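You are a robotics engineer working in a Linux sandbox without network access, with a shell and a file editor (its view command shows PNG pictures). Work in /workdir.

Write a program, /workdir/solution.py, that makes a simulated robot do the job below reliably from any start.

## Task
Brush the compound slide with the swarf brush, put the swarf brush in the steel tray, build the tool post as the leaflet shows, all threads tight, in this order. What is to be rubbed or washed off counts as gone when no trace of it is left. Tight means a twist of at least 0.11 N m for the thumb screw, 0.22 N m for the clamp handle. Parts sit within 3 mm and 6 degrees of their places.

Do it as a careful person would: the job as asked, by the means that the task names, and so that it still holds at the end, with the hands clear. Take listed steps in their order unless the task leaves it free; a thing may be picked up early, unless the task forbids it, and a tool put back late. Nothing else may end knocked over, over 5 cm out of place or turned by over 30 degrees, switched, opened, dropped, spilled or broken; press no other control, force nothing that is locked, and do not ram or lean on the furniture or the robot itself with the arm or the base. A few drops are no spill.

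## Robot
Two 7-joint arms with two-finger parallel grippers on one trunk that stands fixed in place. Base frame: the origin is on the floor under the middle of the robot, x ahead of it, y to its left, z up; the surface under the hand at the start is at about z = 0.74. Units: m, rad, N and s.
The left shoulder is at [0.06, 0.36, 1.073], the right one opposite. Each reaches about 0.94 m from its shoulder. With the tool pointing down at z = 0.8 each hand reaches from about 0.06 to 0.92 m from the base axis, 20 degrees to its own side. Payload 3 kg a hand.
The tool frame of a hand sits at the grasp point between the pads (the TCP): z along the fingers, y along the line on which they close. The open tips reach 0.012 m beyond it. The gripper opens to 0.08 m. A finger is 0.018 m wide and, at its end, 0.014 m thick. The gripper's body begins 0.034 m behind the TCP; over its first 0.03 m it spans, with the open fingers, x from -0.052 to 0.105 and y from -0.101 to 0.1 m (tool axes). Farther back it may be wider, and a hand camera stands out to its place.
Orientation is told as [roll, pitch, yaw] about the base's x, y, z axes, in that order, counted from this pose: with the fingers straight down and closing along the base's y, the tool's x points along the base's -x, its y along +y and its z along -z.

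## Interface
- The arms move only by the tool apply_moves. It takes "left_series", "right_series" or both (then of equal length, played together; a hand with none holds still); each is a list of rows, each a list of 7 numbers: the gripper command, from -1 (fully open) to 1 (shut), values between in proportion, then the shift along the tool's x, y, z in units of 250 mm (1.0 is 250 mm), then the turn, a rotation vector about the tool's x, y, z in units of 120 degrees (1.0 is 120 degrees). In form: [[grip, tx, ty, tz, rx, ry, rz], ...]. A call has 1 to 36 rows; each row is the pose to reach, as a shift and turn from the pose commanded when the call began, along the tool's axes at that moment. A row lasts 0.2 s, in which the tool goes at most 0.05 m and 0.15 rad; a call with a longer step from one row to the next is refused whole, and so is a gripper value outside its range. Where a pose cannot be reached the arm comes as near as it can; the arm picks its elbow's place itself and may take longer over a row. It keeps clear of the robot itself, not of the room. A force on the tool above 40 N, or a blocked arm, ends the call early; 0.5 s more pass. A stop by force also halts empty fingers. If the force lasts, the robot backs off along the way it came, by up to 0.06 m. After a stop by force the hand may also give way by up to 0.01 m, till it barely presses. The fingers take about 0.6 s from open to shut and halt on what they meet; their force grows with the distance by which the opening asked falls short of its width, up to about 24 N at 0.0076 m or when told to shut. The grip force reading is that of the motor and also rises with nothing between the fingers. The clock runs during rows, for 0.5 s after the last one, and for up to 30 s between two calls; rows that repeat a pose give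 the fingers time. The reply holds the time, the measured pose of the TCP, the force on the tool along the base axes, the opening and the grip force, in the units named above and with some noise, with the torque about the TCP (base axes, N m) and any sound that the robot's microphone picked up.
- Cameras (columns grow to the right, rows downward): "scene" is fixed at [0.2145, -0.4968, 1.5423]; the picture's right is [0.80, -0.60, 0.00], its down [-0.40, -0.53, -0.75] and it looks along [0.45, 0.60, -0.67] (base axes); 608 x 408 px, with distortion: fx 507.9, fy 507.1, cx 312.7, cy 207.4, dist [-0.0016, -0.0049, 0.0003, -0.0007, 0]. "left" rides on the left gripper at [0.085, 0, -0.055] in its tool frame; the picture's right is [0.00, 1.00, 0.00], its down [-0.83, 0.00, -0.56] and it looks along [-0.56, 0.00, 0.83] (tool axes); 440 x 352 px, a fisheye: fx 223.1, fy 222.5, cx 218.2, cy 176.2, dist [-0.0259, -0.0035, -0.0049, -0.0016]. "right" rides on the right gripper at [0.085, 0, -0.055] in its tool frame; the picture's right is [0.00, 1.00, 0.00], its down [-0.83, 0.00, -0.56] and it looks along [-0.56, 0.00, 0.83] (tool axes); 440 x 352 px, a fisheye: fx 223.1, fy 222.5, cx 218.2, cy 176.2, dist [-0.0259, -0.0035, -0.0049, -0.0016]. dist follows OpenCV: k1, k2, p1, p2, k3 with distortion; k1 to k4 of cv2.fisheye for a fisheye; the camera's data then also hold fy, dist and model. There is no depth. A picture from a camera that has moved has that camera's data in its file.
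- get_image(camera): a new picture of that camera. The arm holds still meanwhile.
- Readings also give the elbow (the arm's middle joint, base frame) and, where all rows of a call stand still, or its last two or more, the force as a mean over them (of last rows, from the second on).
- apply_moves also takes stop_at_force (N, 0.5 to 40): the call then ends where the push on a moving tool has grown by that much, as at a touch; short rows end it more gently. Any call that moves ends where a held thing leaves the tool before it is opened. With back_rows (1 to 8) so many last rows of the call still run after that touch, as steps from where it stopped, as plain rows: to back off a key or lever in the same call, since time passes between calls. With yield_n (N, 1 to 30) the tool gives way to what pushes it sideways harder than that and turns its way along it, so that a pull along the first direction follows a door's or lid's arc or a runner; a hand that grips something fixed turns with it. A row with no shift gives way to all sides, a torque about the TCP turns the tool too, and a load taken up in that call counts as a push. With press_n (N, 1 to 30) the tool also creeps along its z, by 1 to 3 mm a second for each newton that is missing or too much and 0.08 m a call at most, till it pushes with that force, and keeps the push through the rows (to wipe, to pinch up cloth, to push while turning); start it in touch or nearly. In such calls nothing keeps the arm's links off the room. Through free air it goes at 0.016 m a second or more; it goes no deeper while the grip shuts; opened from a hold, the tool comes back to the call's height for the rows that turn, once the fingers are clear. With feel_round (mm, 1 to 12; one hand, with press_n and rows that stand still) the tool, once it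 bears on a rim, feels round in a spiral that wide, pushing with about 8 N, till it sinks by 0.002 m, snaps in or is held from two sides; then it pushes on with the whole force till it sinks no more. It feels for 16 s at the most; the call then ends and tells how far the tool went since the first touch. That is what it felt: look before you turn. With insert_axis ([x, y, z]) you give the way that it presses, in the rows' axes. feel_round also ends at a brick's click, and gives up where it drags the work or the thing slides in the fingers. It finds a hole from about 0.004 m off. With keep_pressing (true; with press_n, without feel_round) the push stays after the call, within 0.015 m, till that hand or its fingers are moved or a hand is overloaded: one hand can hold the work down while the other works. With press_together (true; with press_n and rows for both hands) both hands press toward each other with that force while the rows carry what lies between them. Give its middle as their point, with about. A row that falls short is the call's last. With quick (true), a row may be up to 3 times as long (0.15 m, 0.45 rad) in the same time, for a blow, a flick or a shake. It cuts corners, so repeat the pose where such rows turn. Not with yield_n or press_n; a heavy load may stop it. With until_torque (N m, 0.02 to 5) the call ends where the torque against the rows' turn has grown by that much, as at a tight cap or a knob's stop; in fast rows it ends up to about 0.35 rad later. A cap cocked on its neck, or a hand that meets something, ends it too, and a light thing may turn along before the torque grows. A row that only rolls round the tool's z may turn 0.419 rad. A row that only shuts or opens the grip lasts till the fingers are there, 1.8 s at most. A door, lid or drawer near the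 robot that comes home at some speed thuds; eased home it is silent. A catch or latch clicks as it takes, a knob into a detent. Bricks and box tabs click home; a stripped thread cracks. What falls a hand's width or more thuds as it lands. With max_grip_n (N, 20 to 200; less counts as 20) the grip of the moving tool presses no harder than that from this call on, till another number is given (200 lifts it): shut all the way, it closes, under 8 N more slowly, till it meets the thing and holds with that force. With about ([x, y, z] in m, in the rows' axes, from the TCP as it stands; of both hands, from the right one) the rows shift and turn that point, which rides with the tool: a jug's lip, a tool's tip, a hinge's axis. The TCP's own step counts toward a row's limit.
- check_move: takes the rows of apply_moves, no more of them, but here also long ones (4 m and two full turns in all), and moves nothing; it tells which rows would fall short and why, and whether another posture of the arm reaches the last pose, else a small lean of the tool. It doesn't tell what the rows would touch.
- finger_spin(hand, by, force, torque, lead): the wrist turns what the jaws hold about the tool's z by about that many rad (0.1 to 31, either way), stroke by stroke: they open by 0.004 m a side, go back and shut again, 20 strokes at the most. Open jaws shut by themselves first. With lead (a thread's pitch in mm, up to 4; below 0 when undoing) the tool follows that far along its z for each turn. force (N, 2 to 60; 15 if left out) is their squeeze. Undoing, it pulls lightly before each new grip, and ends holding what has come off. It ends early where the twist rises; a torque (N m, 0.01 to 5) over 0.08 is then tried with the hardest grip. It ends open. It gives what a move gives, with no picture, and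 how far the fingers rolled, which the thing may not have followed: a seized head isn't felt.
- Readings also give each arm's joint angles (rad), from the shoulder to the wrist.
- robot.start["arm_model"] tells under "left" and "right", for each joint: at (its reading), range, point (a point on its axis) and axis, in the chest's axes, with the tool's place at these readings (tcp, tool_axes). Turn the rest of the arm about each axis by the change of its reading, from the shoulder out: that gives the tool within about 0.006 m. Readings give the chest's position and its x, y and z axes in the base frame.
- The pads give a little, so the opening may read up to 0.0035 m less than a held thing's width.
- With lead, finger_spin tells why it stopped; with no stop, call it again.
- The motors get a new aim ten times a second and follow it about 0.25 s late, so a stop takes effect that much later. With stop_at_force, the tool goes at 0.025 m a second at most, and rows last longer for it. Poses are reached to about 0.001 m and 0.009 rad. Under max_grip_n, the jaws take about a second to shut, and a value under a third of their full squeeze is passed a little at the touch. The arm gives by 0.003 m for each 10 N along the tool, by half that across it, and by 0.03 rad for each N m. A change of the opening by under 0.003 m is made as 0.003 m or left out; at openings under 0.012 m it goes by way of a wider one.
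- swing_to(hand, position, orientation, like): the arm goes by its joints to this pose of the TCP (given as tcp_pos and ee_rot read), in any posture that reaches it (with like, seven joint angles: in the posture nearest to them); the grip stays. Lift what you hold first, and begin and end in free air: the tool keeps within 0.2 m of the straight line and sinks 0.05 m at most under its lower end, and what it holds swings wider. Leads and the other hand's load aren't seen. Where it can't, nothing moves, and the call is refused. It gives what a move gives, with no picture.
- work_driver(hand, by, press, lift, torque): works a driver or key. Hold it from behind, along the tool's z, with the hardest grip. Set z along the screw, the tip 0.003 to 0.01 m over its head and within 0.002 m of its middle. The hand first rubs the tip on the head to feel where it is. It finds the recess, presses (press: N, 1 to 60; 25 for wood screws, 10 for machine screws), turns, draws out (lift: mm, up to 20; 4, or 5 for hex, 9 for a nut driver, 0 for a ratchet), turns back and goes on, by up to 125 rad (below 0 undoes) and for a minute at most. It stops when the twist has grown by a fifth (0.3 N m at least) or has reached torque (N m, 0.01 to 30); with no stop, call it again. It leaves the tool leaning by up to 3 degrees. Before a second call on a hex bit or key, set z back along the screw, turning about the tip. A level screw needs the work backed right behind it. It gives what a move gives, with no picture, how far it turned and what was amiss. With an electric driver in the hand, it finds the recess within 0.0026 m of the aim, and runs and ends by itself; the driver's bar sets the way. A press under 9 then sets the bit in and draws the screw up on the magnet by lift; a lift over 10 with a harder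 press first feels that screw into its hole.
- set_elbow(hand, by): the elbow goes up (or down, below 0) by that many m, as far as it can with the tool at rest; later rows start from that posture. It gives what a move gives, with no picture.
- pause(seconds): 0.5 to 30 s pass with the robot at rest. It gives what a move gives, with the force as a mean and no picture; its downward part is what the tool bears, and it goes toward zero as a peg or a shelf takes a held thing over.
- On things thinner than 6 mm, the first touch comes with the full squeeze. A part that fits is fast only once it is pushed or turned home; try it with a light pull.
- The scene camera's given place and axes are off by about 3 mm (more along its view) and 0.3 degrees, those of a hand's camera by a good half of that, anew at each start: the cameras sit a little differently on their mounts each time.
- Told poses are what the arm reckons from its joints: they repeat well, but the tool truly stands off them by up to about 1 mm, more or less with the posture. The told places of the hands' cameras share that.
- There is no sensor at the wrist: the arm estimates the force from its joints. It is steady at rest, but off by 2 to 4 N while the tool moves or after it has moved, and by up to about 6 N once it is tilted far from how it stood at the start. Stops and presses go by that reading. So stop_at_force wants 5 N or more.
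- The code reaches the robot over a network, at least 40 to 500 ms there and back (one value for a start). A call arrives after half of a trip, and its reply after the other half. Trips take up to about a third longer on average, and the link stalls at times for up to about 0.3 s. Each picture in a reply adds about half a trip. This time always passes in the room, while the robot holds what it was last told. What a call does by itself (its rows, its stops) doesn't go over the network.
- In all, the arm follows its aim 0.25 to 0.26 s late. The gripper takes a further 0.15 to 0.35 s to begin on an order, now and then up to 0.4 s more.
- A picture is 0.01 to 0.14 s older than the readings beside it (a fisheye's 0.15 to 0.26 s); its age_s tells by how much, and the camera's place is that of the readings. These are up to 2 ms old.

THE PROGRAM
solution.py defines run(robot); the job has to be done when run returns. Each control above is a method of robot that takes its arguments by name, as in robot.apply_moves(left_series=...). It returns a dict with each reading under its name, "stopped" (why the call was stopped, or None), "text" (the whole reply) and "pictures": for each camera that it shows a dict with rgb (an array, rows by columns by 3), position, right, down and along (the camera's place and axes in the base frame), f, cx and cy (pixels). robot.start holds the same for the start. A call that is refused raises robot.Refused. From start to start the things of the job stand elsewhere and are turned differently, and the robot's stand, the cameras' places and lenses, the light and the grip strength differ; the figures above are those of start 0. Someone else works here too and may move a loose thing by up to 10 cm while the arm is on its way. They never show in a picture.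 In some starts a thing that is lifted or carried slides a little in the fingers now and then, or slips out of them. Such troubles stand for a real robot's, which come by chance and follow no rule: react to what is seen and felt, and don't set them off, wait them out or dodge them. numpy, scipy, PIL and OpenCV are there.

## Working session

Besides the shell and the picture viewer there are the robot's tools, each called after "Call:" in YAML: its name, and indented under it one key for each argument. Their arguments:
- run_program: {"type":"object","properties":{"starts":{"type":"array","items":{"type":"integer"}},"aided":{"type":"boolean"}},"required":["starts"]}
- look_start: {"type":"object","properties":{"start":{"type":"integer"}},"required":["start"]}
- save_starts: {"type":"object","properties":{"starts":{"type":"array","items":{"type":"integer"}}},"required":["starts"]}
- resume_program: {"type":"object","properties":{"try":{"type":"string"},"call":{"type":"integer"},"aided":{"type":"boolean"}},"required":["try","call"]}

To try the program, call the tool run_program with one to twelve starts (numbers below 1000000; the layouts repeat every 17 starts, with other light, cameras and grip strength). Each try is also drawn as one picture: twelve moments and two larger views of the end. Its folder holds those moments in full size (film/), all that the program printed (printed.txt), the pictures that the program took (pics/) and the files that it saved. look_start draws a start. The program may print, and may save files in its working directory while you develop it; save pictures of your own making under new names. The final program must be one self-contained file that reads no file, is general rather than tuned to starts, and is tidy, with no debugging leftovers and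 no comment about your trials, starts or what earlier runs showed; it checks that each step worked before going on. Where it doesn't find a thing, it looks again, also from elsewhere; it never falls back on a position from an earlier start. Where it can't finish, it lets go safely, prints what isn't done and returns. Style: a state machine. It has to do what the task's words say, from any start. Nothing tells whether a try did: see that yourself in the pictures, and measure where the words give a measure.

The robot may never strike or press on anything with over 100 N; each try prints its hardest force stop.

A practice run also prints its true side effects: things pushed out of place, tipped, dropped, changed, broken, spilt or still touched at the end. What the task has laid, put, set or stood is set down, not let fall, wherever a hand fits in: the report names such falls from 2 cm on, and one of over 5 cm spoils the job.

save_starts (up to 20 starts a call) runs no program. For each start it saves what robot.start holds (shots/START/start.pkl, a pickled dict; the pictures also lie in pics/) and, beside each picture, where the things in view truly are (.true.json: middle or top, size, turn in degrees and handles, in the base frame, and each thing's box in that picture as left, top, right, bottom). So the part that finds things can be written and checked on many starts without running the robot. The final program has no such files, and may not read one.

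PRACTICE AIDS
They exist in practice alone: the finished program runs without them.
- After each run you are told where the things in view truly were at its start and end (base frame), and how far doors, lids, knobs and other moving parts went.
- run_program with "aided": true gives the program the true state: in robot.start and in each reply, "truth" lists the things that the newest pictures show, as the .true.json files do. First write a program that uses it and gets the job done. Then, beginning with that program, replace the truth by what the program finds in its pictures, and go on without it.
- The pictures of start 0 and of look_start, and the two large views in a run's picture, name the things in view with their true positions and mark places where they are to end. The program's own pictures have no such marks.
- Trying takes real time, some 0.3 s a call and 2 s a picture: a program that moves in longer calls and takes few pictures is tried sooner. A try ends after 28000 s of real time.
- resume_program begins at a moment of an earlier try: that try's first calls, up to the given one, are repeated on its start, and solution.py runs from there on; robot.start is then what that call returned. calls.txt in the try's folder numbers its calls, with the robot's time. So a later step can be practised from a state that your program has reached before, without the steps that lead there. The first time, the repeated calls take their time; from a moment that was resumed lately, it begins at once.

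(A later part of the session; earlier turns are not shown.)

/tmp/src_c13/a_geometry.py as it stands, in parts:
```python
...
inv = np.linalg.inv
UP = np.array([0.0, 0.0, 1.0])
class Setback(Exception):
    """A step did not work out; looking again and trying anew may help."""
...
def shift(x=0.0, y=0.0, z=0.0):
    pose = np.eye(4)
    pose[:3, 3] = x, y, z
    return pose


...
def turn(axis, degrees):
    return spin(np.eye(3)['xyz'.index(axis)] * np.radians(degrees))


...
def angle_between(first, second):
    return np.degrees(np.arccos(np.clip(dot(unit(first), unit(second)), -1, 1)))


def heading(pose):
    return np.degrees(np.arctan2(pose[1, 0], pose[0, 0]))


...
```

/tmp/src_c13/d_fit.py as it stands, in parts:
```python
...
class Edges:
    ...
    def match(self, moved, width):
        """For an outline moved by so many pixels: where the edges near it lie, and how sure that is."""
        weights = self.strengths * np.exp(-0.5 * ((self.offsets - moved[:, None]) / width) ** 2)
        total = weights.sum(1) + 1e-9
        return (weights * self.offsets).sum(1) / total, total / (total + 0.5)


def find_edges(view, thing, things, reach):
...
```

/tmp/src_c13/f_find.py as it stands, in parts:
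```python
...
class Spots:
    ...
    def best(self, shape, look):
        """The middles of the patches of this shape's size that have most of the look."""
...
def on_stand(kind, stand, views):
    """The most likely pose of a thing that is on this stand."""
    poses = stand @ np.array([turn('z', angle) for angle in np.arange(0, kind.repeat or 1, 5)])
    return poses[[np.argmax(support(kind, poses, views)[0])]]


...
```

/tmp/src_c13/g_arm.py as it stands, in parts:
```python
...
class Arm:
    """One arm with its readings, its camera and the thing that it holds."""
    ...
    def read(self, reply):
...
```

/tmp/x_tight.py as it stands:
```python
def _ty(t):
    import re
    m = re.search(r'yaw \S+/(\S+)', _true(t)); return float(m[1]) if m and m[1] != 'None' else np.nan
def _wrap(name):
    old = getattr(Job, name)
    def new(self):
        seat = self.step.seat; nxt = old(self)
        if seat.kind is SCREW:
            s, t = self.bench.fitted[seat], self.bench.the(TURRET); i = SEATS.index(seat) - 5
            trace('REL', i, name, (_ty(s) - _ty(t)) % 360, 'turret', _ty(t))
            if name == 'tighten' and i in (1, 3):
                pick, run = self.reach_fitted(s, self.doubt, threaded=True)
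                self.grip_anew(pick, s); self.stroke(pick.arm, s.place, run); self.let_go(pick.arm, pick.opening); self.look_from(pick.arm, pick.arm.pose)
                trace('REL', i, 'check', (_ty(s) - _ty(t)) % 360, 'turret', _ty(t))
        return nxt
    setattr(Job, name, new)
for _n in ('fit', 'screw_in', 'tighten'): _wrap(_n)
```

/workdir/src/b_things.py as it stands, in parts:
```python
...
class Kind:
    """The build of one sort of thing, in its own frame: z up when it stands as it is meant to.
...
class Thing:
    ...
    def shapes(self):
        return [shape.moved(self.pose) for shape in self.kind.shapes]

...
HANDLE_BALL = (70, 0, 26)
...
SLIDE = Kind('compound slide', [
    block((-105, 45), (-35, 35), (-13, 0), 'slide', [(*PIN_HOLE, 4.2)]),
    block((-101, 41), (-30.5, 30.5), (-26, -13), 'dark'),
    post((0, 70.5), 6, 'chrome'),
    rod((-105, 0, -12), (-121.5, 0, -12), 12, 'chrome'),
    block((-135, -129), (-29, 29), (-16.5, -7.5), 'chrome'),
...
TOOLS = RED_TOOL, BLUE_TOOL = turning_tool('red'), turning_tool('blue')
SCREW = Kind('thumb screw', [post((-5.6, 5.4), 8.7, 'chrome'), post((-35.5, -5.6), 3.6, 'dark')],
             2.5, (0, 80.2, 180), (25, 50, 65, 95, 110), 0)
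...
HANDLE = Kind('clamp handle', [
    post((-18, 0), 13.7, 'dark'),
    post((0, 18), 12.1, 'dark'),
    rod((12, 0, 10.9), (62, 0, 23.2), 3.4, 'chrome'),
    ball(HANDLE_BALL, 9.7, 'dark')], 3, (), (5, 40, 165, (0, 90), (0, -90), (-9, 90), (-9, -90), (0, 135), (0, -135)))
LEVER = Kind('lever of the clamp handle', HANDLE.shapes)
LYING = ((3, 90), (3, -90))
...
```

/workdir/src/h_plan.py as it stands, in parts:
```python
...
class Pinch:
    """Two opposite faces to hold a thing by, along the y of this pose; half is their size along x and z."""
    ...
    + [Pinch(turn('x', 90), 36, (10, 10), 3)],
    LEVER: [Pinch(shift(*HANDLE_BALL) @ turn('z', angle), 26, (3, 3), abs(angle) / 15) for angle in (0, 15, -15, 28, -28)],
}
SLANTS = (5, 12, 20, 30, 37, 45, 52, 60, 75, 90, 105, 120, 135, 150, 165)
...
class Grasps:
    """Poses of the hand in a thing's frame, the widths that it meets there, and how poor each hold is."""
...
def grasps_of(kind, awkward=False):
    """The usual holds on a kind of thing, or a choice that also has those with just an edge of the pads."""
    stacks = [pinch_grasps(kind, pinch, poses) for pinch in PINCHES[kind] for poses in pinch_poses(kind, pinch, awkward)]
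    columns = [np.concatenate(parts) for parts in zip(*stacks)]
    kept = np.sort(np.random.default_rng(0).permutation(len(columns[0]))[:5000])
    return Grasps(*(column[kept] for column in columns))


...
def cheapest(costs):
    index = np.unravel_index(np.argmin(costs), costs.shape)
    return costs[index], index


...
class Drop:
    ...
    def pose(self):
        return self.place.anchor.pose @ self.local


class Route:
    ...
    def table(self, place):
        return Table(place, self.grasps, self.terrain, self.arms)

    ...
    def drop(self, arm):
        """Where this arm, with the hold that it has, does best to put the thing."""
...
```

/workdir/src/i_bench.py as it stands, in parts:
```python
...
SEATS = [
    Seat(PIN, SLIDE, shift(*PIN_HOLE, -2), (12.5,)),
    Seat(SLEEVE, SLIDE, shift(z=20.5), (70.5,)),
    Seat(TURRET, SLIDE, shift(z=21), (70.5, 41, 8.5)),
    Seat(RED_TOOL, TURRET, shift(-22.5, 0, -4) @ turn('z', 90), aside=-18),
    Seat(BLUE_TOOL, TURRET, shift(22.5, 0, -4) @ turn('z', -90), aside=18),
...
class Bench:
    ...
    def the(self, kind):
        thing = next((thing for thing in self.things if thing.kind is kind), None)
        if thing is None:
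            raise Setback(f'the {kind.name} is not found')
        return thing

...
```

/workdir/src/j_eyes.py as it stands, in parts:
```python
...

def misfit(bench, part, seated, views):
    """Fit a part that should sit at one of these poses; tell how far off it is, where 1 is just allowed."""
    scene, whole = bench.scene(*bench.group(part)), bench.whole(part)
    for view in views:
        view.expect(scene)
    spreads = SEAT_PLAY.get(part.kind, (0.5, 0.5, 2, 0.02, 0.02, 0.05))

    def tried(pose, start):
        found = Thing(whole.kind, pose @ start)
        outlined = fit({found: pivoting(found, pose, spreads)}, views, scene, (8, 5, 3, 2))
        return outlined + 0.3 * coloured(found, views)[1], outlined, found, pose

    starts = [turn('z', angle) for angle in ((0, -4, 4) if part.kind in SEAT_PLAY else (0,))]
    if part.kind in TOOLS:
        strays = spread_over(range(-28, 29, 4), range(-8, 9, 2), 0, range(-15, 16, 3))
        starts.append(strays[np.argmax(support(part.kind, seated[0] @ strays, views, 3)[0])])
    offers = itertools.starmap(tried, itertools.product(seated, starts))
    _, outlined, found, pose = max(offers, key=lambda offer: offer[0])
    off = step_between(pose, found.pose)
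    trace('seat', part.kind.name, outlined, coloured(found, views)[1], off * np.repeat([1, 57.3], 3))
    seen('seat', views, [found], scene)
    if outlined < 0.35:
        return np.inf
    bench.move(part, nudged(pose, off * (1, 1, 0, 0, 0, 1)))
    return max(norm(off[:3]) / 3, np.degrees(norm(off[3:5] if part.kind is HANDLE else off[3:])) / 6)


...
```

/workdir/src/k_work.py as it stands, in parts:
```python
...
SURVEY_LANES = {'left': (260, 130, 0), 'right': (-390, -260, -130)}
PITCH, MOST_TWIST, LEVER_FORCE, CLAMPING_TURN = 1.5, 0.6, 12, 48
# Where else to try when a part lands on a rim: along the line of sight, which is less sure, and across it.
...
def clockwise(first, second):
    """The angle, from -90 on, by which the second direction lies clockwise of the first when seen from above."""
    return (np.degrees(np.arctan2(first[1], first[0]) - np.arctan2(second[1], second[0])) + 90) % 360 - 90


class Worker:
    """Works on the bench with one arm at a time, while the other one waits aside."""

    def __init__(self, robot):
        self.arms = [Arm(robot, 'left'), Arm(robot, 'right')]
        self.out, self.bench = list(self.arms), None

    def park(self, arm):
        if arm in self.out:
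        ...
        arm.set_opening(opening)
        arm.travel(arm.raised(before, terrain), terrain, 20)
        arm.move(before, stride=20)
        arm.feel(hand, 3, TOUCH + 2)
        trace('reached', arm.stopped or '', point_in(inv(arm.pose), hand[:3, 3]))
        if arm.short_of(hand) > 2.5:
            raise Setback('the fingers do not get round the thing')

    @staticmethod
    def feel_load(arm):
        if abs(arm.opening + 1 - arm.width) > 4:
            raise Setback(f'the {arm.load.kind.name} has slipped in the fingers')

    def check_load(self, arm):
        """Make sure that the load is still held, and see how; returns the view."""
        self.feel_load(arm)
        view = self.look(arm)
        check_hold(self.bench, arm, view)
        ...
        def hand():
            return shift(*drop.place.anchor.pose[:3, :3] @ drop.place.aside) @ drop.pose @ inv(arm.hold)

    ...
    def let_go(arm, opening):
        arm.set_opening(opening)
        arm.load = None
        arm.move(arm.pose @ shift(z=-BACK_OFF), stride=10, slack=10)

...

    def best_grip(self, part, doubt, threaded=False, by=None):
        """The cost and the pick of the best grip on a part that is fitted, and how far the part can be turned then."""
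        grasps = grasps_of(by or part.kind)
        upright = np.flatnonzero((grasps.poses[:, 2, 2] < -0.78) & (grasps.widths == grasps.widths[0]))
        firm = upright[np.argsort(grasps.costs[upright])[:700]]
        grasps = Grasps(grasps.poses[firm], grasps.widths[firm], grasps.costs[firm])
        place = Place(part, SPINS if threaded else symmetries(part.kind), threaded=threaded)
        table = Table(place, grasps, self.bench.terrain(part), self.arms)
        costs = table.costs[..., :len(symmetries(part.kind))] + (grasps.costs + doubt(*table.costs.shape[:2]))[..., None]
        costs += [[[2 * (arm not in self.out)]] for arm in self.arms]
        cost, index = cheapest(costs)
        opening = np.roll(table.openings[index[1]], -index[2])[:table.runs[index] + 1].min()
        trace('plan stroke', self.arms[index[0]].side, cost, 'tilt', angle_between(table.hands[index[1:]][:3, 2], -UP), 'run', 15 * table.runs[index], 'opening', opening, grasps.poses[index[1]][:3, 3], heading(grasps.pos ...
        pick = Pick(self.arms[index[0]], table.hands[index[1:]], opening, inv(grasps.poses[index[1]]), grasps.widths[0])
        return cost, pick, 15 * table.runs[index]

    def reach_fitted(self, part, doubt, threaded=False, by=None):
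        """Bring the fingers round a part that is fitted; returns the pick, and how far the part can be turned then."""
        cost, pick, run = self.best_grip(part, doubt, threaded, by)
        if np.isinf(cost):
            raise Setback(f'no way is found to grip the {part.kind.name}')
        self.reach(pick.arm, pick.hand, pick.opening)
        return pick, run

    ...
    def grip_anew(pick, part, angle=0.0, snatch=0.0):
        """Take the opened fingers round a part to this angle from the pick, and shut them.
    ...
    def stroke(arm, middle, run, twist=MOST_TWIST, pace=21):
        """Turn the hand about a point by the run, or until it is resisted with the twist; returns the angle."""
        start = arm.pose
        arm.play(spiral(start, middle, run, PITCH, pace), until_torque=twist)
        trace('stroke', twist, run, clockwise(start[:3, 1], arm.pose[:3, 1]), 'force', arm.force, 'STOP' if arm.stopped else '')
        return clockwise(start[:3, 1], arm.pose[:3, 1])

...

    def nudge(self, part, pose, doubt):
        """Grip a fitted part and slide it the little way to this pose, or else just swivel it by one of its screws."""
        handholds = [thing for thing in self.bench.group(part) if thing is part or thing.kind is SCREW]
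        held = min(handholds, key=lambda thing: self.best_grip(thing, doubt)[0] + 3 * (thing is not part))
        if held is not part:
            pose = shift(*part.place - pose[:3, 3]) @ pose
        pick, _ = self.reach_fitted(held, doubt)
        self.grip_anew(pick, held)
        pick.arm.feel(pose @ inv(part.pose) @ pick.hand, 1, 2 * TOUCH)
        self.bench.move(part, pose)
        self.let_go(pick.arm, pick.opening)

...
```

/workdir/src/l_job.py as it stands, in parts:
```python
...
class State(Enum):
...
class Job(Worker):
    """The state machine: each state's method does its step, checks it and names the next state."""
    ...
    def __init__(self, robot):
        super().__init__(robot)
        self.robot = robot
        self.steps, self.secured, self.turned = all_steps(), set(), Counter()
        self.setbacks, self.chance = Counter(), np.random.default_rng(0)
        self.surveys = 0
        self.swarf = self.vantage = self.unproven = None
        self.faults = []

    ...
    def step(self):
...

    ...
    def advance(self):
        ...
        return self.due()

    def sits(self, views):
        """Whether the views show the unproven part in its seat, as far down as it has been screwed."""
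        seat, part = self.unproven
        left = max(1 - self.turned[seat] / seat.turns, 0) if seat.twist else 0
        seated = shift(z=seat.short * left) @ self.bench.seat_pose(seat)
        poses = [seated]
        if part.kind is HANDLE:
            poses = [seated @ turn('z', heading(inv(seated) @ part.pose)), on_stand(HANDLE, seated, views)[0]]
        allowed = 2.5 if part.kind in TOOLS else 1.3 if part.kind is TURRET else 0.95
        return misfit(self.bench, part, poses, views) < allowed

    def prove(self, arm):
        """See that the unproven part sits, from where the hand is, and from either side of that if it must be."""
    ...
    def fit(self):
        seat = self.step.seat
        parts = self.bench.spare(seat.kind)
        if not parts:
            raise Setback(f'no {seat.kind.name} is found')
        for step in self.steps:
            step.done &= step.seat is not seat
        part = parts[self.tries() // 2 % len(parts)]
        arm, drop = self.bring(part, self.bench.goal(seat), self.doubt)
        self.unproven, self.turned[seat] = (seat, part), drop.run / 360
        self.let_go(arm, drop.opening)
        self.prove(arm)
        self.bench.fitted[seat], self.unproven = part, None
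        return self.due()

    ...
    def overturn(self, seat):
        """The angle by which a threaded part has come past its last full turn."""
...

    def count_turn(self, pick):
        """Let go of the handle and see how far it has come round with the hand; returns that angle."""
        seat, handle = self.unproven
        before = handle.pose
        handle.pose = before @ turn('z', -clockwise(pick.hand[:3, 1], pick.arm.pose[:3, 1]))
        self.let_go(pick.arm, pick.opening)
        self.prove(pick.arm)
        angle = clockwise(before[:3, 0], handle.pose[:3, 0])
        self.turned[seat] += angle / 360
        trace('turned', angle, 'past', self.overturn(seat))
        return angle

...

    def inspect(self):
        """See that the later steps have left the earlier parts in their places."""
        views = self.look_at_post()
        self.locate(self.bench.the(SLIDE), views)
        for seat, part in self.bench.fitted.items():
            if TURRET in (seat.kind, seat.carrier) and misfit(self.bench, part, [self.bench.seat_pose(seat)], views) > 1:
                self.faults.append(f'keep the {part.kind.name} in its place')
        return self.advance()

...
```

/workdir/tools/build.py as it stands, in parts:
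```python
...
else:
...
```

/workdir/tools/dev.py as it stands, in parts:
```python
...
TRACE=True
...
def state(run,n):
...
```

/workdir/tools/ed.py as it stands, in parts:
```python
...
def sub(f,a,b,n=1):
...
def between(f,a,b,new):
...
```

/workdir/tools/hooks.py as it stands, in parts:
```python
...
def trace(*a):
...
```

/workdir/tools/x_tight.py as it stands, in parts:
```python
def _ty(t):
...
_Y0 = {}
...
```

```bash
cd /workdir; export OMP_NUM_THREADS=1 OPENBLAS_NUM_THREADS=1; rm -rf /tmp/src_c14; cp -r src /tmp/src_c14; grep -n "def heading" -A4 src/a*; cat > /tmp/e1.py <<'E'
exec(open('/workdir/tools/ed.py').read())
sub('b',"LEVER = Kind('lever of the clamp handle', HANDLE.shapes)","LEVER = Kind('lever of the clamp handle', HANDLE.shapes[2:], 2)")
sub('h',"""    LEVER: [Pinch(shift(*HANDLE_BALL) @ turn('z', angle), 26, (3, 3), abs(angle) / 15) for angle in (0, 15, -15, 28, -28)],
""","")
sub('j',"def misfit(",'''def with_lever(seated, views):
    """This pose of the handle, turned to where the lever's outline shows best."""
    def shown(pose):
        edges = [find_edges(view, Thing(LEVER, pose), [Thing(HANDLE, pose)], 3) for view in views]
        return sum((found.match(np.zeros(len(found.points)), 1.5)[1] - 0.3).sum() for found in edges)
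    return max((seated @ turn('z', angle) for angle in range(0, 360, 3)), key=shown)


def misfit(''')
sub('k',"PITCH, MOST_TWIST, LEVER_FORCE, CLAMPING_TURN = 1.5, 0.6, 12, 48","PITCH, MOST_TWIST, CLAMPING_TURN = 1.5, 0.6, 45")
sub('k',"class Worker:",'''def lever_gap(grasps):
    """About the angle by which fingers at these poses on the handle's hub slip round it before one meets the lever."""
    return (heading(grasps) + 45) % 180


class Worker:''')
sub('k','''    def best_grip(self, part, doubt, threaded=False, by=None):
        """The cost and the pick of the best grip on a part that is fitted, and how far the part can be turned then."""
        grasps = grasps_of(by or part.kind)
        upright = np.flatnonzero((grasps.poses[:, 2, 2] < -0.78) & (grasps.widths == grasps.widths[0]))
        firm = upright[np.argsort(grasps.costs[upright])[:700]]
        grasps = Grasps(grasps.poses[firm], grasps.widths[firm], grasps.costs[firm])
''','''    def best_grip(self, part, doubt, threaded=False, by_lever=False):
        """The cost and the pick of the best grip on a part that is fitted, and how far the part can be turned then."""
        grasps = grasps_of(part.kind)
        flaws = grasps.costs + by_lever * (lever_gap(grasps.poses) / 35) ** 2
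        upright = np.flatnonzero((grasps.poses[:, 2, 2] < -0.78) & (grasps.widths == grasps.widths[0]))
        firm = upright[np.argsort(flaws[upright])[:700]]
        grasps = Grasps(grasps.poses[firm], grasps.widths[firm], flaws[firm])
''')
sub('k','''    def reach_fitted(self, part, doubt, threaded=False, by=None):''','''    def reach_fitted(self, part, doubt, threaded=False, by_lever=False):''')
sub('k',"self.best_grip(part, doubt, threaded, by)","self.best_grip(part, doubt, threaded, by_lever)")
between('k','''    @staticmethod
    def push_lever''','''    def nudge(''','')
sub('l',"self.swarf = self.vantage = self.unproven = None","self.swarf = self.vantage = self.unproven = self.counted = None")
sub('l',"on_stand(HANDLE, seated, views)[0]]","with_lever(seated, views)]")
sub('l','''        self.unproven, self.turned[seat] = (seat, part), drop.run / 360
''','''        self.unproven, self.turned[seat], self.counted = (seat, part), 0, drop.local
''')
between('l','''    def count_turn(''','''    def inspect(''','''    def count_turn(self, seat):
        """Count the angle by which the handle has come round on the slide since the last count, and return it."""
        before, self.counted = self.counted, inv(self.bench.the(SLIDE).pose) @ self.bench.fitted[seat].pose
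        angle = clockwise(before[:3, 0], self.counted[:3, 0])
        self.turned[seat] += angle / 360
        trace('turned', angle, 'past', self.overturn(seat))
        return angle

    def swing(self, seat, angle, twist=None):
        """Turn the handle on by its hub, and see how far it has come; returns that and whether it resisted.

        To put a twist on it, the fingers slip round the hub until one of them bears on the lever.
        """
        handle = self.bench.fitted[seat]
        self.unproven = seat, handle
        pick, run = self.reach_fitted(handle, self.doubt, threaded=True, by_lever=bool(twist))
        gap = lever_gap(inv(pick.hold)) if twist else 0
        self.grip_anew(pick, handle)
        swung = self.stroke(pick.arm, handle.place, min(angle + gap, run), twist or MOST_TWIST, 3 if twist else 12)
        resisted = bool(pick.arm.stopped)
        handle.pose = handle.pose @ turn('z', min(gap - swung, 0))
        self.let_go(pick.arm, pick.opening)
        self.prove(pick.arm)
        return self.count_turn(seat), resisted

    def run_down(self):
        """Turn the handle until it has had its turns or no longer follows the fingers."""
        seat = self.step.seat
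        self.count_turn(seat)
        while self.overturn(seat) < -15:
            if self.swing(seat, -self.overturn(seat))[0] < 10:
                break
        return self.advance()

    def clamp(self):
        """Turn the handle until it resists with twice the twist, and is well past its last turn or goes no further."""
        seat = self.step.seat
        self.count_turn(seat)
        for _ in range(12):
            came, resisted = self.swing(seat, max(CLAMPING_TURN - self.overturn(seat), 0) + 30, 2 * seat.twist)
            if resisted and (came < 2 or self.overturn(seat) > CLAMPING_TURN):
                return self.advance()
        raise Setback('the clamp handle does not get tight')

''')
E
python3 /tmp/e1.py; cat tools/ed.py; grep -n "on_stand" src/*
```

```text
85:def heading(pose):
86-    return np.degrees(np.arctan2(pose[1, 0], pose[0, 0]))
87-
88-
89-def ticks(half, spacing):
import glob
def _f(f): return f if '/' in f else glob.glob(f'/workdir/src/{f}*')[0]
def sub(f,a,b,n=1):
    f=_f(f); s=open(f).read(); assert s.count(a)==n,(f,a,s.count(a)); open(f,'w').write(s.replace(a,b))
def between(f,a,b,new):
    f=_f(f); s=open(f).read(); assert s.count(a)==1,(f,a,s.count(a)); i=s.index(a); j=len(s) if b is None else s.index(b,i+1); open(f,'w').write(s[:i]+new+s[j:])
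src/f_find.py:244:def on_stand(kind, stand, views):
src/f_find.py:268:            poses = guesses(kind, shape, lead, best_views[:3], ground) if shape else on_stand(kind, lead, best_views)
```

```bash
cd /workdir; export OMP_NUM_THREADS=1 OPENBLAS_NUM_THREADS=1; cat > /tmp/e2.py <<'E'
exec(open('/workdir/tools/ed.py').read())
sub('a',"np.arctan2(pose[1, 0], pose[0, 0])","np.arctan2(pose[..., 1, 0], pose[..., 0, 0])")
sub('l',"3 if twist else 12","4 if twist else 12")
E
python3 /tmp/e2.py; cat tools/x_tight.py > tools/x_hub.py; cat >> tools/x_hub.py <<'E'
_all_steps = all_steps
def all_steps():
    return [s for s in _all_steps() if s.seat and s.seat.kind not in (SCREW, *TOOLS) and s.state is not State.ALIGN or s.state is State.INSPECT]
_read = Arm.read
def _read2(self, reply):
    _read(self, reply); self.torque = np.array(reply[f'{self.side}_wrist_torque'])
Arm.read = _read2
_stroke = Worker.stroke
def _stroke2(arm, *a):
    before = arm.torque; r = _stroke(arm, *a); trace('  torque', before, arm.torque, 'opening', arm.opening); return r
Worker.stroke = staticmethod(_stroke2)
def _rel(self, name):
    s, t = self.bench.fitted[SEATS[-1]], self.bench.the(SLIDE)
    trace('REL', name, 'past', (_Y0.get(6, np.nan) - (_ty(s) - _ty(t)) + 180) % 360 - 180, 'carrier', _ty(t))
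_run_down = Job.run_down
def _rd(self):
    if not self.turned[SEATS[-1]]: _Y0[6] = _Y0.get(6, np.nan) + self.count_turn(SEATS[-1])
    return _run_down(self)
Job.run_down = _rd
_inspect = Job.inspect
def _more(self):
    Job.inspect = _inspect
    seat = SEATS[-1]; handle = self.bench.fitted[seat]
    self.swing(seat, 30, 0.44); _rel(self, 'again')
    self.unproven = seat, handle
    pick, run = self.reach_fitted(handle, self.doubt, threaded=True, by_lever=True)
    gap = lever_gap(inv(pick.hold)); self.grip_anew(pick, handle); swung = 0; t0 = pick.arm.torque[2]
    trace('stepwise gap', gap)
    while swung < min(gap + 30, run) and abs(pick.arm.torque[2] - t0) < 0.8: swung += self.stroke(pick.arm, handle.place, 5, 2, 2)
    self.let_go(pick.arm, pick.opening); self.prove(pick.arm); self.count_turn(seat); _rel(self, 'stepwise')
    return _inspect(self)
Job.inspect = _more
E
python3 tools/build.py - 0 tools/x_hub.py; cat > /tmp/t.py <<'E'
exec(open('/workdir/tools/dev.py').read())
for run,n in (('044_start74',2324),('042_start62',862)):
    import glob
    n=max(int(f[-8:-4]) for f in glob.glob(f'/workdir/runs/{run}/state*.pkl') if int(f[-8:-4])<=n+10)
    job=state(run,n); h=job.bench.fitted[SEATS[-1]]; p=h.pose; TRACE=False; out=[]
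    for a in range(0,360,20):
        h.pose=p@turn('z',a); c,pick,r=job.best_grip(h,lambda *s:np.zeros(s),True,True)
        out.append(f"{heading(h.pose):.0f}:{pick.arm.side[0]} c{c:.1f} t{angle_between(pick.hand[:3,2],-UP):.0f} g{lever_gap(inv(pick.hold)):.0f} r{r} z{inv(pick.hold)[2,3]:.0f} |")
    print(run,*out)
E
python3 /tmp/t.py
```

```text
2735 lines
044_start74 62:l c2.5 t20 g10 r120 z11 | 82:l c1.9 t20 g10 r135 z9 | 102:l c3.2 t12 g10 r165 z13 | 122:l c6.1 t20 g45 r30 z9 | 142:l c5.5 t20 g45 r60 z9 | 162:l c4.5 t20 g45 r75 z11 | -178:l c3.5 t20 g10 r60 z11 | -158:l c2.7 t20 g10 r75 z9 | -138:l c3.2 t5 g10 r90 z13 | -118:l c2.5 t20 g10 r120 z11 | -98:l c1.9 t20 g10 r135 z9 | -78:l c3.2 t12 g10 r165 z13 | -58:l c6.1 t20 g45 r30 z9 | -38:l c5.5 t20 g45 r60 z9 | -18:l c4.5 t20 g45 r75 z11 | 2:l c3.5 t20 g10 r60 z11 | 22:l c2.7 t20 g10 r75 z9 | 42:l c3.2 t5 g10 r90 z13 |
042_start62 -150:r c1.4 t0 g10 r180 z6 | -130:r c1.4 t0 g10 r180 z6 | -110:r c1.8 t0 g10 r180 z6 | -90:r c2.3 t0 g10 r135 z6 | -70:r c2.0 t0 g10 r150 z6 | -50:r c1.8 t0 g10 r165 z6 | -30:r c1.6 t0 g10 r180 z6 | -10:r c1.4 t0 g10 r180 z6 | 10:r c1.4 t0 g10 r180 z6 | 30:r c1.4 t0 g10 r180 z6 | 50:r c1.4 t0 g10 r180 z6 | 70:r c1.8 t0 g10 r180 z6 | 90:r c2.3 t0 g10 r135 z6 | 110:r c2.0 t0 g10 r150 z6 | 130:r c1.8 t0 g10 r165 z6 | 150:r c1.6 t0 g10 r180 z6 | 170:r c1.4 t0 g10 r180 z6 | -170:r c1.4 t0 g10 r180 z6 |
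```

```bash
cd /workdir; export OMP_NUM_THREADS=1 OPENBLAS_NUM_THREADS=1; cat > /tmp/e2.py <<'E'
exec(open('/workdir/tools/ed.py').read())
sub('k','''        flaws = grasps.costs + by_lever * (lever_gap(grasps.poses) / 35) ** 2
''','')
sub('k','''        firm = upright[np.argsort(flaws[upright])[:700]]
        grasps = Grasps(grasps.poses[firm], grasps.widths[firm], flaws[firm])
''','''        firm = upright[np.argsort(grasps.costs[upright])[:700]]
        grasps = Grasps(grasps.poses[firm], grasps.widths[firm], grasps.costs[firm])
''')
sub('k','''        cost, index = cheapest(costs)
        opening = np.roll''','''        if by_lever:
            gaps = lever_gap(grasps.poses)[:, None]
            costs += np.where(15 * table.runs[..., :1] > gaps + 30, (gaps / 35) ** 2, np.inf)
        cost, index = cheapest(costs)
        opening = np.roll''')
E
python3 /tmp/e2.py; python3 /tmp/t.py
```

```text
044_start74 62:l c2.5 t20 g10 r120 z7 | 82:l c1.9 t20 g10 r135 z7 | 102:l c3.2 t12 g10 r165 z10 | 122:l cinf t5 g45 r0 z-1 | 142:l cinf t5 g45 r0 z-1 | 162:l c4.8 t20 g10 r45 z7 | -178:l c3.5 t20 g10 r60 z7 | -158:l c2.7 t20 g10 r75 z7 | -138:l c3.3 t5 g10 r90 z12 | -118:l c2.5 t20 g10 r120 z7 | -98:l c1.9 t20 g10 r135 z7 | -78:l c3.2 t12 g10 r165 z10 | -58:l cinf t5 g45 r0 z-1 | -38:l cinf t5 g45 r45 z-1 | -18:l c4.8 t20 g10 r45 z7 | 2:l c3.5 t20 g10 r60 z7 | 22:l c2.7 t20 g10 r75 z7 | 42:l c3.3 t5 g10 r90 z12 |
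042_start62 -150:r c1.4 t0 g10 r180 z6 | -130:r c1.4 t0 g10 r180 z6 | -110:r c1.8 t0 g10 r180 z6 | -90:r c2.3 t0 g10 r135 z6 | -70:r c2.0 t0 g10 r150 z6 | -50:r c1.8 t0 g10 r165 z6 | -30:r c1.6 t0 g10 r180 z6 | -10:r c1.4 t0 g10 r180 z6 | 10:r c1.4 t0 g10 r180 z6 | 30:r c1.4 t0 g10 r180 z6 | 50:r c1.4 t0 g10 r180 z6 | 70:r c1.8 t0 g10 r180 z6 | 90:r c2.3 t0 g10 r135 z6 | 110:r c2.0 t0 g10 r150 z6 | 130:r c1.8 t0 g10 r165 z6 | 150:r c1.6 t0 g10 r180 z6 | 170:r c1.4 t0 g10 r180 z6 | -170:r c1.4 t0 g10 r180 z6 |
```

```bash
cd /workdir; export OMP_NUM_THREADS=1 OPENBLAS_NUM_THREADS=1; cat > /tmp/e2.py <<'E'
exec(open('/workdir/tools/ed.py').read())
sub('k',"(gaps / 35) ** 2, np.inf)","(gaps / 35) ** 2, 30)")
E
python3 /tmp/e2.py; python3 tools/build.py - 0 tools/x_hub.py
```

```text
2737 lines
```

Call:
run_program:
  starts: [74,57,40,65]
  aided: true

```text
start 74: the program ran to its end; ended at 1415 s after 579 calls; force stops 0; side effects: none; picture: runs/045_start74/film.png
truly, at the start (base frame, m): swarf brush middle [0.66, 0.301, 0.768], turned -90.0 degrees; compound slide middle [0.785, 0.098, 0.803], turned -145.0 degrees; post tray top [0.745, 0.437, 0.759], turned -90.0 degrees; index pin middle [0.881, -0.05, 0.765], turned -95.0 degrees; centre sleeve middle [0.634, -0.258, 0.761], turned 60.0 degrees; tool turret middle [0.849, 0.268, 0.776], turned 169.0 degrees; blue turning tool middle [0.783, 0.347, 0.768], turned -90.0 degrees; red turning tool middle [0.782, -0.085, 0.768], turned 90.0 degrees; thrust washer middle [0.66, -0.143, 0.764], turned -90.0 degrees; spacing collar middle [0.587, 0.055, 0.752], turned 90.0 degrees; thumb screw middle [0.558, 0.098, 0.747], turned 10.0 degrees; thumb screw middle [0.699, -0.075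, 0.762], turned 40.0 degrees; thumb screw middle [0.695, -0.191, 0.762], turned -157.0 degrees; thumb screw middle [0.594, 0.272, 0.755], turned 179.0 degrees; clamp handle middle [0.8, -0.16, 0.781], turned 0.0 degrees
truly, at the end (base frame, m): swarf brush middle [0.66, 0.301, 0.768], turned -90.0 degrees; compound slide middle [0.785, 0.098, 0.803], turned -145.0 degrees; post tray top [0.745, 0.437, 0.759], turned -90.0 degrees; tool turret middle [0.834, 0.132, 0.802], turned 125.0 degrees; blue turning tool middle [0.783, 0.347, 0.768], turned -90.0 degrees; red turning tool middle [0.782, -0.085, 0.768], turned 90.0 degrees; thrust washer middle [0.834, 0.133, 0.825], turned -56.0 degrees; spacing collar middle [0.834, 0.132, 0.834], turned 159.0 degrees; thumb screw middle [0.558, 0.098, 0.747], turned 10.0 degrees; thumb screw middle [0.704, -0.08, 0.762], turned -34.0 degrees; thumb screw middle [0.691, -0.185, 0.762], turned 129.0 degrees; thumb screw middle [0.735, 0.233, 0.762], turned 4.0 degrees; clamp handle middle [0.899, 0.145, 0.757], turned 105.0 degrees; steel tray middle [0.745, 0.437, 0.764], turned -90.0 degrees
truly, parts that move: green brush bristles turns from 0 (shut) to 50 (open) degrees: 0.6 at the start, 0.6 to 0.6 on the way, 0.6 at the end
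secure: the left arm was held up: stopped in row 6 (left hand): the held thing left the tool; the commanded pose is now the measured one
fit: the index pin has given way in the fingers
fit: the left arm was held up: stopped in row 18 (left hand): the held thing left the tool; the commanded pose is now the measured one
fit: the clamp handle cannot be got at
fit: the clamp handle cannot be got at
fit: the clamp handle cannot be got at
fit: the clamp handle cannot be got at
fit: the clamp handle cannot be got at
fit: the clamp handle cannot be got at
fit: the clamp handle cannot be got at
Not done: fit the clamp handle; screw down the clamp handle; pull tight the clamp handle; inspect the tool post

start 57: the program ran to its end; ended at 1200 s after 520 calls; force stops 0; side effects: none; picture: runs/045_start57/film.png
truly, at the start (base frame, m): swarf brush middle [0.66, 0.3, 0.768], turned -90.0 degrees; compound slide middle [0.785, 0.097, 0.803], turned -145.0 degrees; post tray top [0.745, 0.437, 0.759], turned -90.0 degrees; centre sleeve middle [0.634, -0.258, 0.761], turned 60.0 degrees; tool turret middle [0.849, 0.268, 0.776], turned 169.0 degrees; blue turning tool middle [0.783, 0.347, 0.768], turned -90.0 degrees; red turning tool middle [0.782, -0.085, 0.768], turned 90.0 degrees; thrust washer middle [0.66, -0.143, 0.764], turned -90.0 degrees; spacing collar middle [0.587, 0.054, 0.752], turned 90.0 degrees; thumb screw middle [0.558, 0.098, 0.747], turned 10.0 degrees; thumb screw middle [0.699, -0.075, 0.762], turned 40.0 degrees; thumb screw middle [0.694, -0.191, 0.762], turned -157.0 degrees; thumb screw middle [0.594, 0.272, 0.755], turned 179.0 degrees; clamp handle middle [0.8, -0.16, 0.781], turned 0.0 degrees
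truly, at the end (base frame, m): swarf brush middle [0.66, 0.3, 0.768], turned -90.0 degrees; compound slide middle [0.787, 0.092, 0.803], turned -150.0 degrees; post tray top [0.745, 0.437, 0.759], turned -90.0 degrees; tool turret middle [0.839, 0.121, 0.802], turned 120.0 degrees; blue turning tool middle [0.783, 0.346, 0.768], turned -90.0 degrees; red turning tool middle [0.782, -0.085, 0.768], turned 90.0 degrees; thrust washer middle [0.84, 0.122, 0.825], turned 44.0 degrees; spacing collar middle [0.84, 0.122, 0.834], turned -179.0 degrees; thumb screw middle [0.559, 0.101, 0.747], turned 2.0 degrees; thumb screw middle [0.716, -0.088, 0.762], turned -62.0 degrees; thumb screw middle [0.691, -0.185, 0.762], turned 129.0 degrees; thumb screw middle [0.66, 0.136, 0.776], turned 11.0 degrees; clamp handle middle [0.872, 0.128, 0.868], turned 10.0 degrees; steel tray middle [0.745, 0.437, 0.764], turned -90.0 degrees
truly, parts that move: green brush bristles turns from 0 (shut) to 50 (open) degrees: 0.6 at the start, 0.6 to 0.6 on the way, 0.6 at the end
fit: the left arm was held up: stopped in row 9 (left hand): the held thing left the tool; the commanded pose is now the measured one
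The job is done.

start 40: the program ran to its end; ended at 1385 s after 520 calls; force stops 0; side effects: none; picture: runs/045_start40/film.png
truly, at the start (base frame, m): swarf brush middle [0.66, 0.3, 0.768], turned -90.0 degrees; compound slide middle [0.785, 0.097, 0.803], turned -145.0 degrees; post tray top [0.745, 0.437, 0.759], turned -90.0 degrees; index pin middle [0.881, -0.05, 0.765], turned -95.0 degrees; centre sleeve middle [0.634, -0.258, 0.761], turned 60.0 degrees; tool turret middle [0.849, 0.268, 0.776], turned 169.0 degrees; blue turning tool middle [0.783, 0.347, 0.768], turned -90.0 degrees; red turning tool middle [0.782, -0.085, 0.768], turned 90.0 degrees; thrust washer middle [0.66, -0.143, 0.764], turned -90.0 degrees; spacing collar middle [0.587, 0.054, 0.752], turned 90.0 degrees; thumb screw middle [0.558, 0.098, 0.747], turned 10.0 degrees; thumb screw middle [0.699, -0.075, 0.762], turned 40.0 degrees; thumb screw middle [0.694, -0.191, 0.762], turned -157.0 degrees; thumb screw middle [0.594, 0.272, 0.755], turned 179.0 degrees; clamp handle middle [0.8, -0.16, 0.781], turned 0.0 degrees; green brush bristles middle [0.66, 0.199, 0.769], turned to 0.6 degrees (shut 0.0, open 50.0)
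truly, at the end (base frame, m): swarf brush middle [0.66, 0.3, 0.768], turned -90.0 degrees; compound slide middle [0.786, 0.1, 0.803], turned -149.0 degrees; post tray top [0.745, 0.437, 0.759], turned -90.0 degrees; tool turret middle [0.839, 0.131, 0.802], turned 121.0 degrees; blue turning tool middle [0.783, 0.347, 0.768], turned -90.0 degrees; red turning tool middle [0.782, -0.085, 0.768], turned 90.0 degrees; thrust washer middle [0.839, 0.131, 0.825], turned -66.0 degrees; spacing collar middle [0.838, 0.131, 0.834], turned -177.0 degrees; thumb screw middle [0.558, 0.098, 0.747], turned 10.0 degrees; thumb screw middle [0.704, -0.08, 0.762], turned -34.0 degrees; thumb screw middle [0.691, -0.185, 0.762], turned 129.0 degrees; thumb screw middle [0.66, 0.136, 0.776], turned 34.0 degrees; clamp handle middle [0.848, 0.163, 0.868], turned 73.0 degrees; steel tray middle [0.745, 0.437, 0.764], turned -90.0 degrees
truly, parts that move: green brush bristles turns from 0 (shut) to 50 (open) degrees: 0.6 at the start, 0.6 to 0.6 on the way, 0.6 at the end
fit: the left arm was held up: stopped in row 6 (left hand): the held thing left the tool; the commanded pose is now the measured one
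run_down: the left arm was held up: it fell short
The job is done.

start 65: the program ran to its end; ended at 1059 s after 454 calls; force stops 0; side effects: none; picture: runs/045_start65/film.png
truly, at the start (base frame, m): swarf brush middle [0.66, 0.3, 0.768], turned -90.0 degrees; compound slide middle [0.77, 0.074, 0.803], turned -90.0 degrees; post tray top [0.745, 0.437, 0.759], turned -90.0 degrees; index pin middle [0.607, 0.148, 0.765], turned -80.0 degrees; centre sleeve middle [0.783, -0.242, 0.776], turned -121.0 degrees; tool turret middle [0.764, 0.255, 0.776], turned -60.0 degrees; blue turning tool middle [0.783, 0.347, 0.768], turned -90.0 degrees; red turning tool middle [0.782, -0.085, 0.768], turned 90.0 degrees; thrust washer middle [0.66, -0.143, 0.764], turned -90.0 degrees; spacing collar middle [0.672, -0.263, 0.752], turned -1.0 degrees; thumb screw middle [0.868, 0.364, 0.762], turned -123.0 degrees; thumb screw middle [0.603, 0.074, 0.758], turned 147.0 degrees; thumb screw middle [0.855, 0.198, 0.762], turned 12.0 degrees; thumb screw middle [0.681, -0.006, 0.762], turned -105.0 degrees; clamp handle middle [0.8, -0.16, 0.781], turned 0.0 degrees; green brush bristles middle [0.66, 0.199, 0.769], turned to 0.6 degrees (shut 0.0, open 50.0)
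truly, at the end (base frame, m): swarf brush middle [0.66, 0.3, 0.768], turned -90.0 degrees; compound slide middle [0.77, 0.074, 0.803], turned -90.0 degrees; post tray top [0.745, 0.437, 0.759], turned -90.0 degrees; tool turret middle [0.771, 0.135, 0.802], turned -90.0 degrees; blue turning tool middle [0.783, 0.347, 0.768], turned -90.0 degrees; red turning tool middle [0.782, -0.085, 0.768], turned 90.0 degrees; thrust washer middle [0.77, 0.135, 0.825], turned -66.0 degrees; spacing collar middle [0.77, 0.135, 0.834], turned 22.0 degrees; thumb screw middle [0.868, 0.364, 0.762], turned -123.0 degrees; thumb screw middle [0.66, 0.136, 0.776], turned 135.0 degrees; thumb screw middle [0.855, 0.198, 0.762], turned 12.0 degrees; thumb screw middle [0.681, -0.006, 0.762], turned -107.0 degrees; clamp handle middle [0.823, 0.151, 0.8], turned 108.0 degrees; steel tray middle [0.745, 0.437, 0.764], turned -90.0 degrees
truly, parts that move: green brush bristles turns from 0 (shut) to 50 (open) degrees: 0.6 at the start, 0.6 to 0.6 on the way, 0.6 at the end
fit: the right arm was held up: stopped in row 4 (right hand): the held thing left the tool; the commanded pose is now the measured one
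fit: no clamp handle is found
fit: no clamp handle is found
fit: no clamp handle is found
fit: no clamp handle is found
fit: no clamp handle is found
fit: no clamp handle is found
fit: no clamp handle is found
Not done: fit the clamp handle; screw down the clamp handle; pull tight the clamp handle; inspect the tool post
```

```bash
cd /workdir; for r in 045_start57 045_start40; do echo == $r; n=$(grep -n "REL 6 run_down" runs/$r/log.txt | head -1 | cut -d: -f1); grep "SETBACK\|REL 6 fit" runs/$r/log.txt; tail -n +$n runs/$r/log.txt | grep -v "truth\|confirm\|seat " | cut -c1-140 | tr -s ' '; done
```

```text
== 045_start57
[178 414s] SETBACK the left arm was held up: stopped in row 9 (left hand): the held thing left the tool; the commanded pose is now the measured one
[309 717s] REL 6 fit past 0.0 carrier -145.0
[461 1079s] REL 6 run_down past -3.74 carrier -146.0
[461 1079s] ==== CLAMP clamp handle real 1404s
[461 1079s] turned 0.0 past -0.41
[461 1079s] plan stroke left 2.18 tilt 29.97 run 120 opening 41.1 [-1.23 0.86 6.85] 145.0
[465 1093s] reached [ 0.32 0.01 -0.16]
[466 1095s] grip clamp handle 27.1 [0.8 0.6 1. ]
[467 1101s] stroke 0.44 85.41 84.43 force [0.8 4.4 1.2] 
[467 1101s] torque [-0.02 -0.26 0.12] [-0.53 0.18 0.29] opening 26.9
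[470 1106s] elbow [-0.34 0.89 0.79 1.41 -0.33 0.66 -0.62] [ 0.24 0.71 -0. 1.4 0.54 0.7 -1.08]
[471 1108s] swung [ 0.24 0.71 -0.01 1.4 0.55 0.7 -1.09] 0.63
[473 1110s] turned 52.26 past 51.85
[473 1110s] plan stroke left 2.93 tilt 20.0 run 60 opening 41.1 [-0.84 0.59 7.07] 145.0
[477 1122s] reached [-0.28 0.43 -0.1 ]
[478 1124s] grip clamp handle 26.9 [-1.4 -2.5 1.5]
[479 1125s] !! stopped in row 2 (left hand): the torque grew by the amount asked; the commanded pose is now the measured one stopped in r
[479 1125s] stroke 0.44 40.0 0.71 force [-1.7 1.4 -0.8] STOP
[479 1125s] torque [-0.09 0.08 -0.15] [-0.12 0.03 -0.21] opening 26.9
[483 1130s] turned -3.97 past 47.88
[483 1130s] REL 6 clamp past 43.26 carrier -150.0
[483 1130s] ==== INSPECT real 1480s
[483 1130s] plan stroke left 3.34 tilt 12.0 run 60 opening 41.1 [-0.94 0.66 9.63] 145.0
[487 1142s] reached [-0.11 0.12 -0.19]
[488 1144s] grip clamp handle 26.9 [ 0.1 -1.4 0.7]
[489 1145s] !! stopped in row 3 (left hand): the torque grew by the amount asked; the commanded pose is now the measured one stopped in r
[489 1145s] stroke 0.44 40.0 2.41 force [ 0. 0.5 -0.4] STOP
[489 1145s] torque [ 0.08 -0.13 0.04] [ 0.01 -0.22 -0.16] opening 26.9
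[493 1150s] turned -1.89 past 45.98
[493 1150s] REL again past 43.26 carrier -150.0
[493 1150s] plan stroke left 2.96 tilt 20.0 run 60 opening 41.1 [-0.84 0.59 -1.43] 145.0
[497 1162s] reached [ 0.24 -0.27 -0.5 ]
[498 1164s] grip clamp handle 27.6 [1.2 1. 1.4]
[498 1164s] stepwise gap 10.0
[499 1165s] stroke 2 5 3.94 force [-1.4 0.5 0.9] 
[499 1165s] torque [-0.26 0.15 -0.12] [-0.07 0.03 0.26] opening 27.6
[500 1166s] stroke 2 5 4.2 force [ 0.6 -0.3 0.7] 
[500 1166s] torque [-0.07 0.03 0.26] [-0.03 0.03 0.15] opening 27.6
[501 1168s] stroke 2 5 4.41 force [ 0.5 -0.6 0.7] 
[501 1168s] torque [-0.03 0.03 0.15] [-0.06 -0.02 0.11] opening 27.6
[502 1169s] stroke 2 5 4.41 force [ 0. -1. 0.7] 
[502 1169s] torque [-0.06 -0.02 0.11] [0.04 0.03 0.04] opening 27.6
[503 1170s] stroke 2 5 4.07 force [ 1.8 -1.8 1.2] 
[503 1170s] torque [0.04 0.03 0.04] [ 0.16 -0.2 0.26] opening 27.6
[504 1172s] stroke 2 5 4.01 force [-0.1 -1. -0.3] 
[504 1172s] torque [ 0.16 -0.2 0.26] [-0.01 -0.18 0.21] opening 27.6
[505 1173s] stroke 2 5 3.93 force [-3.2 1.9 1.6] 
[505 1173s] torque [-0.01 -0.18 0.21] [-0.12 -0.13 0.17] opening 27.6
[506 1174s] stroke 2 5 4.28 force [-3.9 1.3 0.5] 
[506 1174s] torque [-0.12 -0.13 0.17] [-0.05 -0.19 0.17] opening 27.6
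[507 1176s] stroke 2 5 4.26 force [-1.7 2.2 0.9] 
[507 1176s] torque [-0.05 -0.19 0.17] [-0.22 0. 0.11] opening 27.6
[508 1177s] stroke 2 5 4.24 force [-1.2 1.6 0. ] 
[508 1177s] torque [-0.22 0. 0.11] [-0.09 -0.05 0.17] opening 27.6
[512 1182s] turned 3.56 past 49.55
[512 1182s] REL stepwise past 47.26 carrier -150.0
[519 1194s] ==== FINISH real 1595s
[520 1200s] END real 1599s
== 045_start40
[220 568s] SETBACK the left arm was held up: stopped in row 6 (left hand): the held thing left the tool; the commanded pose is now the measured one
[276 748s] REL 6 fit past 0.0 carrier -145.0
[361 986s] SETBACK the left arm was held up: it fell short
[453 1226s] REL 6 run_down past 2.99 carrier -145.0
[453 1226s] ==== CLAMP clamp handle real 1506s
[453 1226s] turned 0.0 past 1.99
[453 1226s] plan stroke left 3.53 tilt 0.14 run 180 opening 41.1 [-0. 0. 7.75] 145.0
[457 1242s] reached [ 0.11 -0.13 -0.57]
[458 1245s] grip clamp handle 27.0 [-1.8 -1.4 -1.6]
[459 1248s] !! stopped in row 10 (left hand): the torque grew by the amount asked; the commanded pose is now the measured one stopped in 
[459 1248s] stroke 0.44 83.01 36.27 force [ 0.5 -2.1 0.5] STOP
[459 1248s] torque [ 0.08 0.12 -0.06] [ 0.27 0.1 -0.23] opening 27.0
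[463 1254s] turned 35.26 past 37.25
[463 1254s] plan stroke left 2.47 tilt 20.13 run 150 opening 41.1 [-0.84 0.59 7.07] 145.0
[467 1267s] reached [ 0.01 0.37 -0.21]
[468 1269s] grip clamp handle 27.3 [-0.3 -3.6 -0.2]
[469 1273s] !! stopped in row 9 (left hand): the torque grew by the amount asked; the commanded pose is now the measured one stopped in r
[469 1273s] stroke 0.44 47.75 27.68 force [-3.5 -1.7 0.8] STOP
[469 1273s] torque [0.35 0.13 0.14] [ 0.19 0.09 -0.13] opening 27.3
[473 1279s] turned 5.67 past 42.92
[473 1279s] plan stroke left 1.88 tilt 20.14 run 135 opening 41.1 [-0.84 0.59 7.07] 145.0
[477 1292s] reached [ 0.77 0.1 -0.06]
[478 1294s] grip clamp handle 27.3 [ 0.5 -1.8 0.2]
[479 1298s] !! stopped in row 8 (left hand): the torque grew by the amount asked; the commanded pose is now the measured one stopped in r
[479 1298s] stroke 0.44 42.08 24.34 force [-0.3 -2.6 -0.2] STOP
[479 1298s] torque [0.09 0.14 0.08] [ 0.23 0.25 -0.06] opening 27.0
[483 1304s] turned 1.26 past 44.17
[483 1304s] REL 6 clamp past 44.99 carrier -147.0
[483 1304s] ==== INSPECT real 1610s
[483 1304s] plan stroke left 2.08 tilt 20.14 run 135 opening 41.1 [-0.84 0.59 7.07] 145.0
[487 1316s] reached [ 0.33 -0.44 -0.43]
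[488 1318s] grip clamp handle 27.3 [ 0.5 -3.4 0.3]
[489 1322s] !! stopped in row 9 (left hand): the torque grew by the amount asked; the commanded pose is now the measured one stopped in r
[489 1322s] stroke 0.44 40.0 28.27 force [-2.2 -2.3 0.4] STOP
[489 1322s] torque [ 0.2 -0.19 0.07] [0.29 0.12 0.12] opening 27.3
[493 1328s] turned 0.5 past 44.67
[493 1328s] REL again past 45.99 carrier -148.0
[493 1328s] plan stroke left 2.44 tilt 20.14 run 135 opening 41.1 [-0.84 0.59 7.07] 145.0
[497 1341s] reached [0.08 0.4 0.41]
[498 1343s] grip clamp handle 27.3 [-2.1 0.2 -2.5]
[498 1343s] stepwise gap 10.0
[499 1344s] stroke 2 5 4.12 force [ 0.8 -1.3 -1.4] 
[499 1344s] torque [ 0.15 0.02 -0.08] [0.15 0.07 0.33] opening 27.3
[500 1346s] stroke 2 5 4.43 force [-2.5 -3.6 -0.1] 
[500 1346s] torque [0.15 0.07 0.33] [ 0.19 -0.03 0.36] opening 27.3
[501 1347s] stroke 2 5 4.45 force [-2.9 -0.9 0.1] 
[501 1347s] torque [ 0.19 -0.03 0.36] [ 0.01 -0.02 0.33] opening 27.3
[502 1349s] stroke 2 5 4.56 force [-4. -2. -0.3] 
[502 1349s] torque [ 0.01 -0.02 0.33] [0.14 0.15 0.24] opening 27.3
[503 1350s] stroke 2 5 4.38 force [-6.7 -2.5 0.8] 
[503 1350s] torque [0.14 0.15 0.24] [0.27 0.05 0.4 ] opening 27.3
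[504 1352s] stroke 2 5 4.17 force [-7.8 -3.2 -1.2] 
[504 1352s] torque [0.27 0.05 0.4 ] [ 0.3 -0.15 0.67] opening 27.3
[505 1354s] stroke 2 5 4.3 force [-9.4 -1.5 -0.5] 
[505 1354s] torque [ 0.3 -0.15 0.67] [ 0.08 -0.15 0.51] opening 27.3
[506 1355s] stroke 2 5 4.13 force [-7.1 -2.4 0.4] 
[506 1355s] torque [ 0.08 -0.15 0.51] [ 0.23 -0.06 0.53] opening 27.3
[507 1356s] stroke 2 5 4.19 force [-8.7 -1.3 1.1] 
[507 1356s] torque [ 0.23 -0.06 0.53] [-0.05 -0.23 0.27] opening 27.3
[508 1358s] stroke 2 5 4.4 force [-7.9 -0.1 0. ] 
[508 1358s] torque [-0.05 -0.23 0.27] [-0.13 -0.1 0.36] opening 27.0
[512 1364s] turned 3.28 past 47.95
[512 1364s] REL stepwise past 48.99 carrier -149.0
[519 1378s] ==== FINISH real 1725s
[520 1385s] END real 1729s
```

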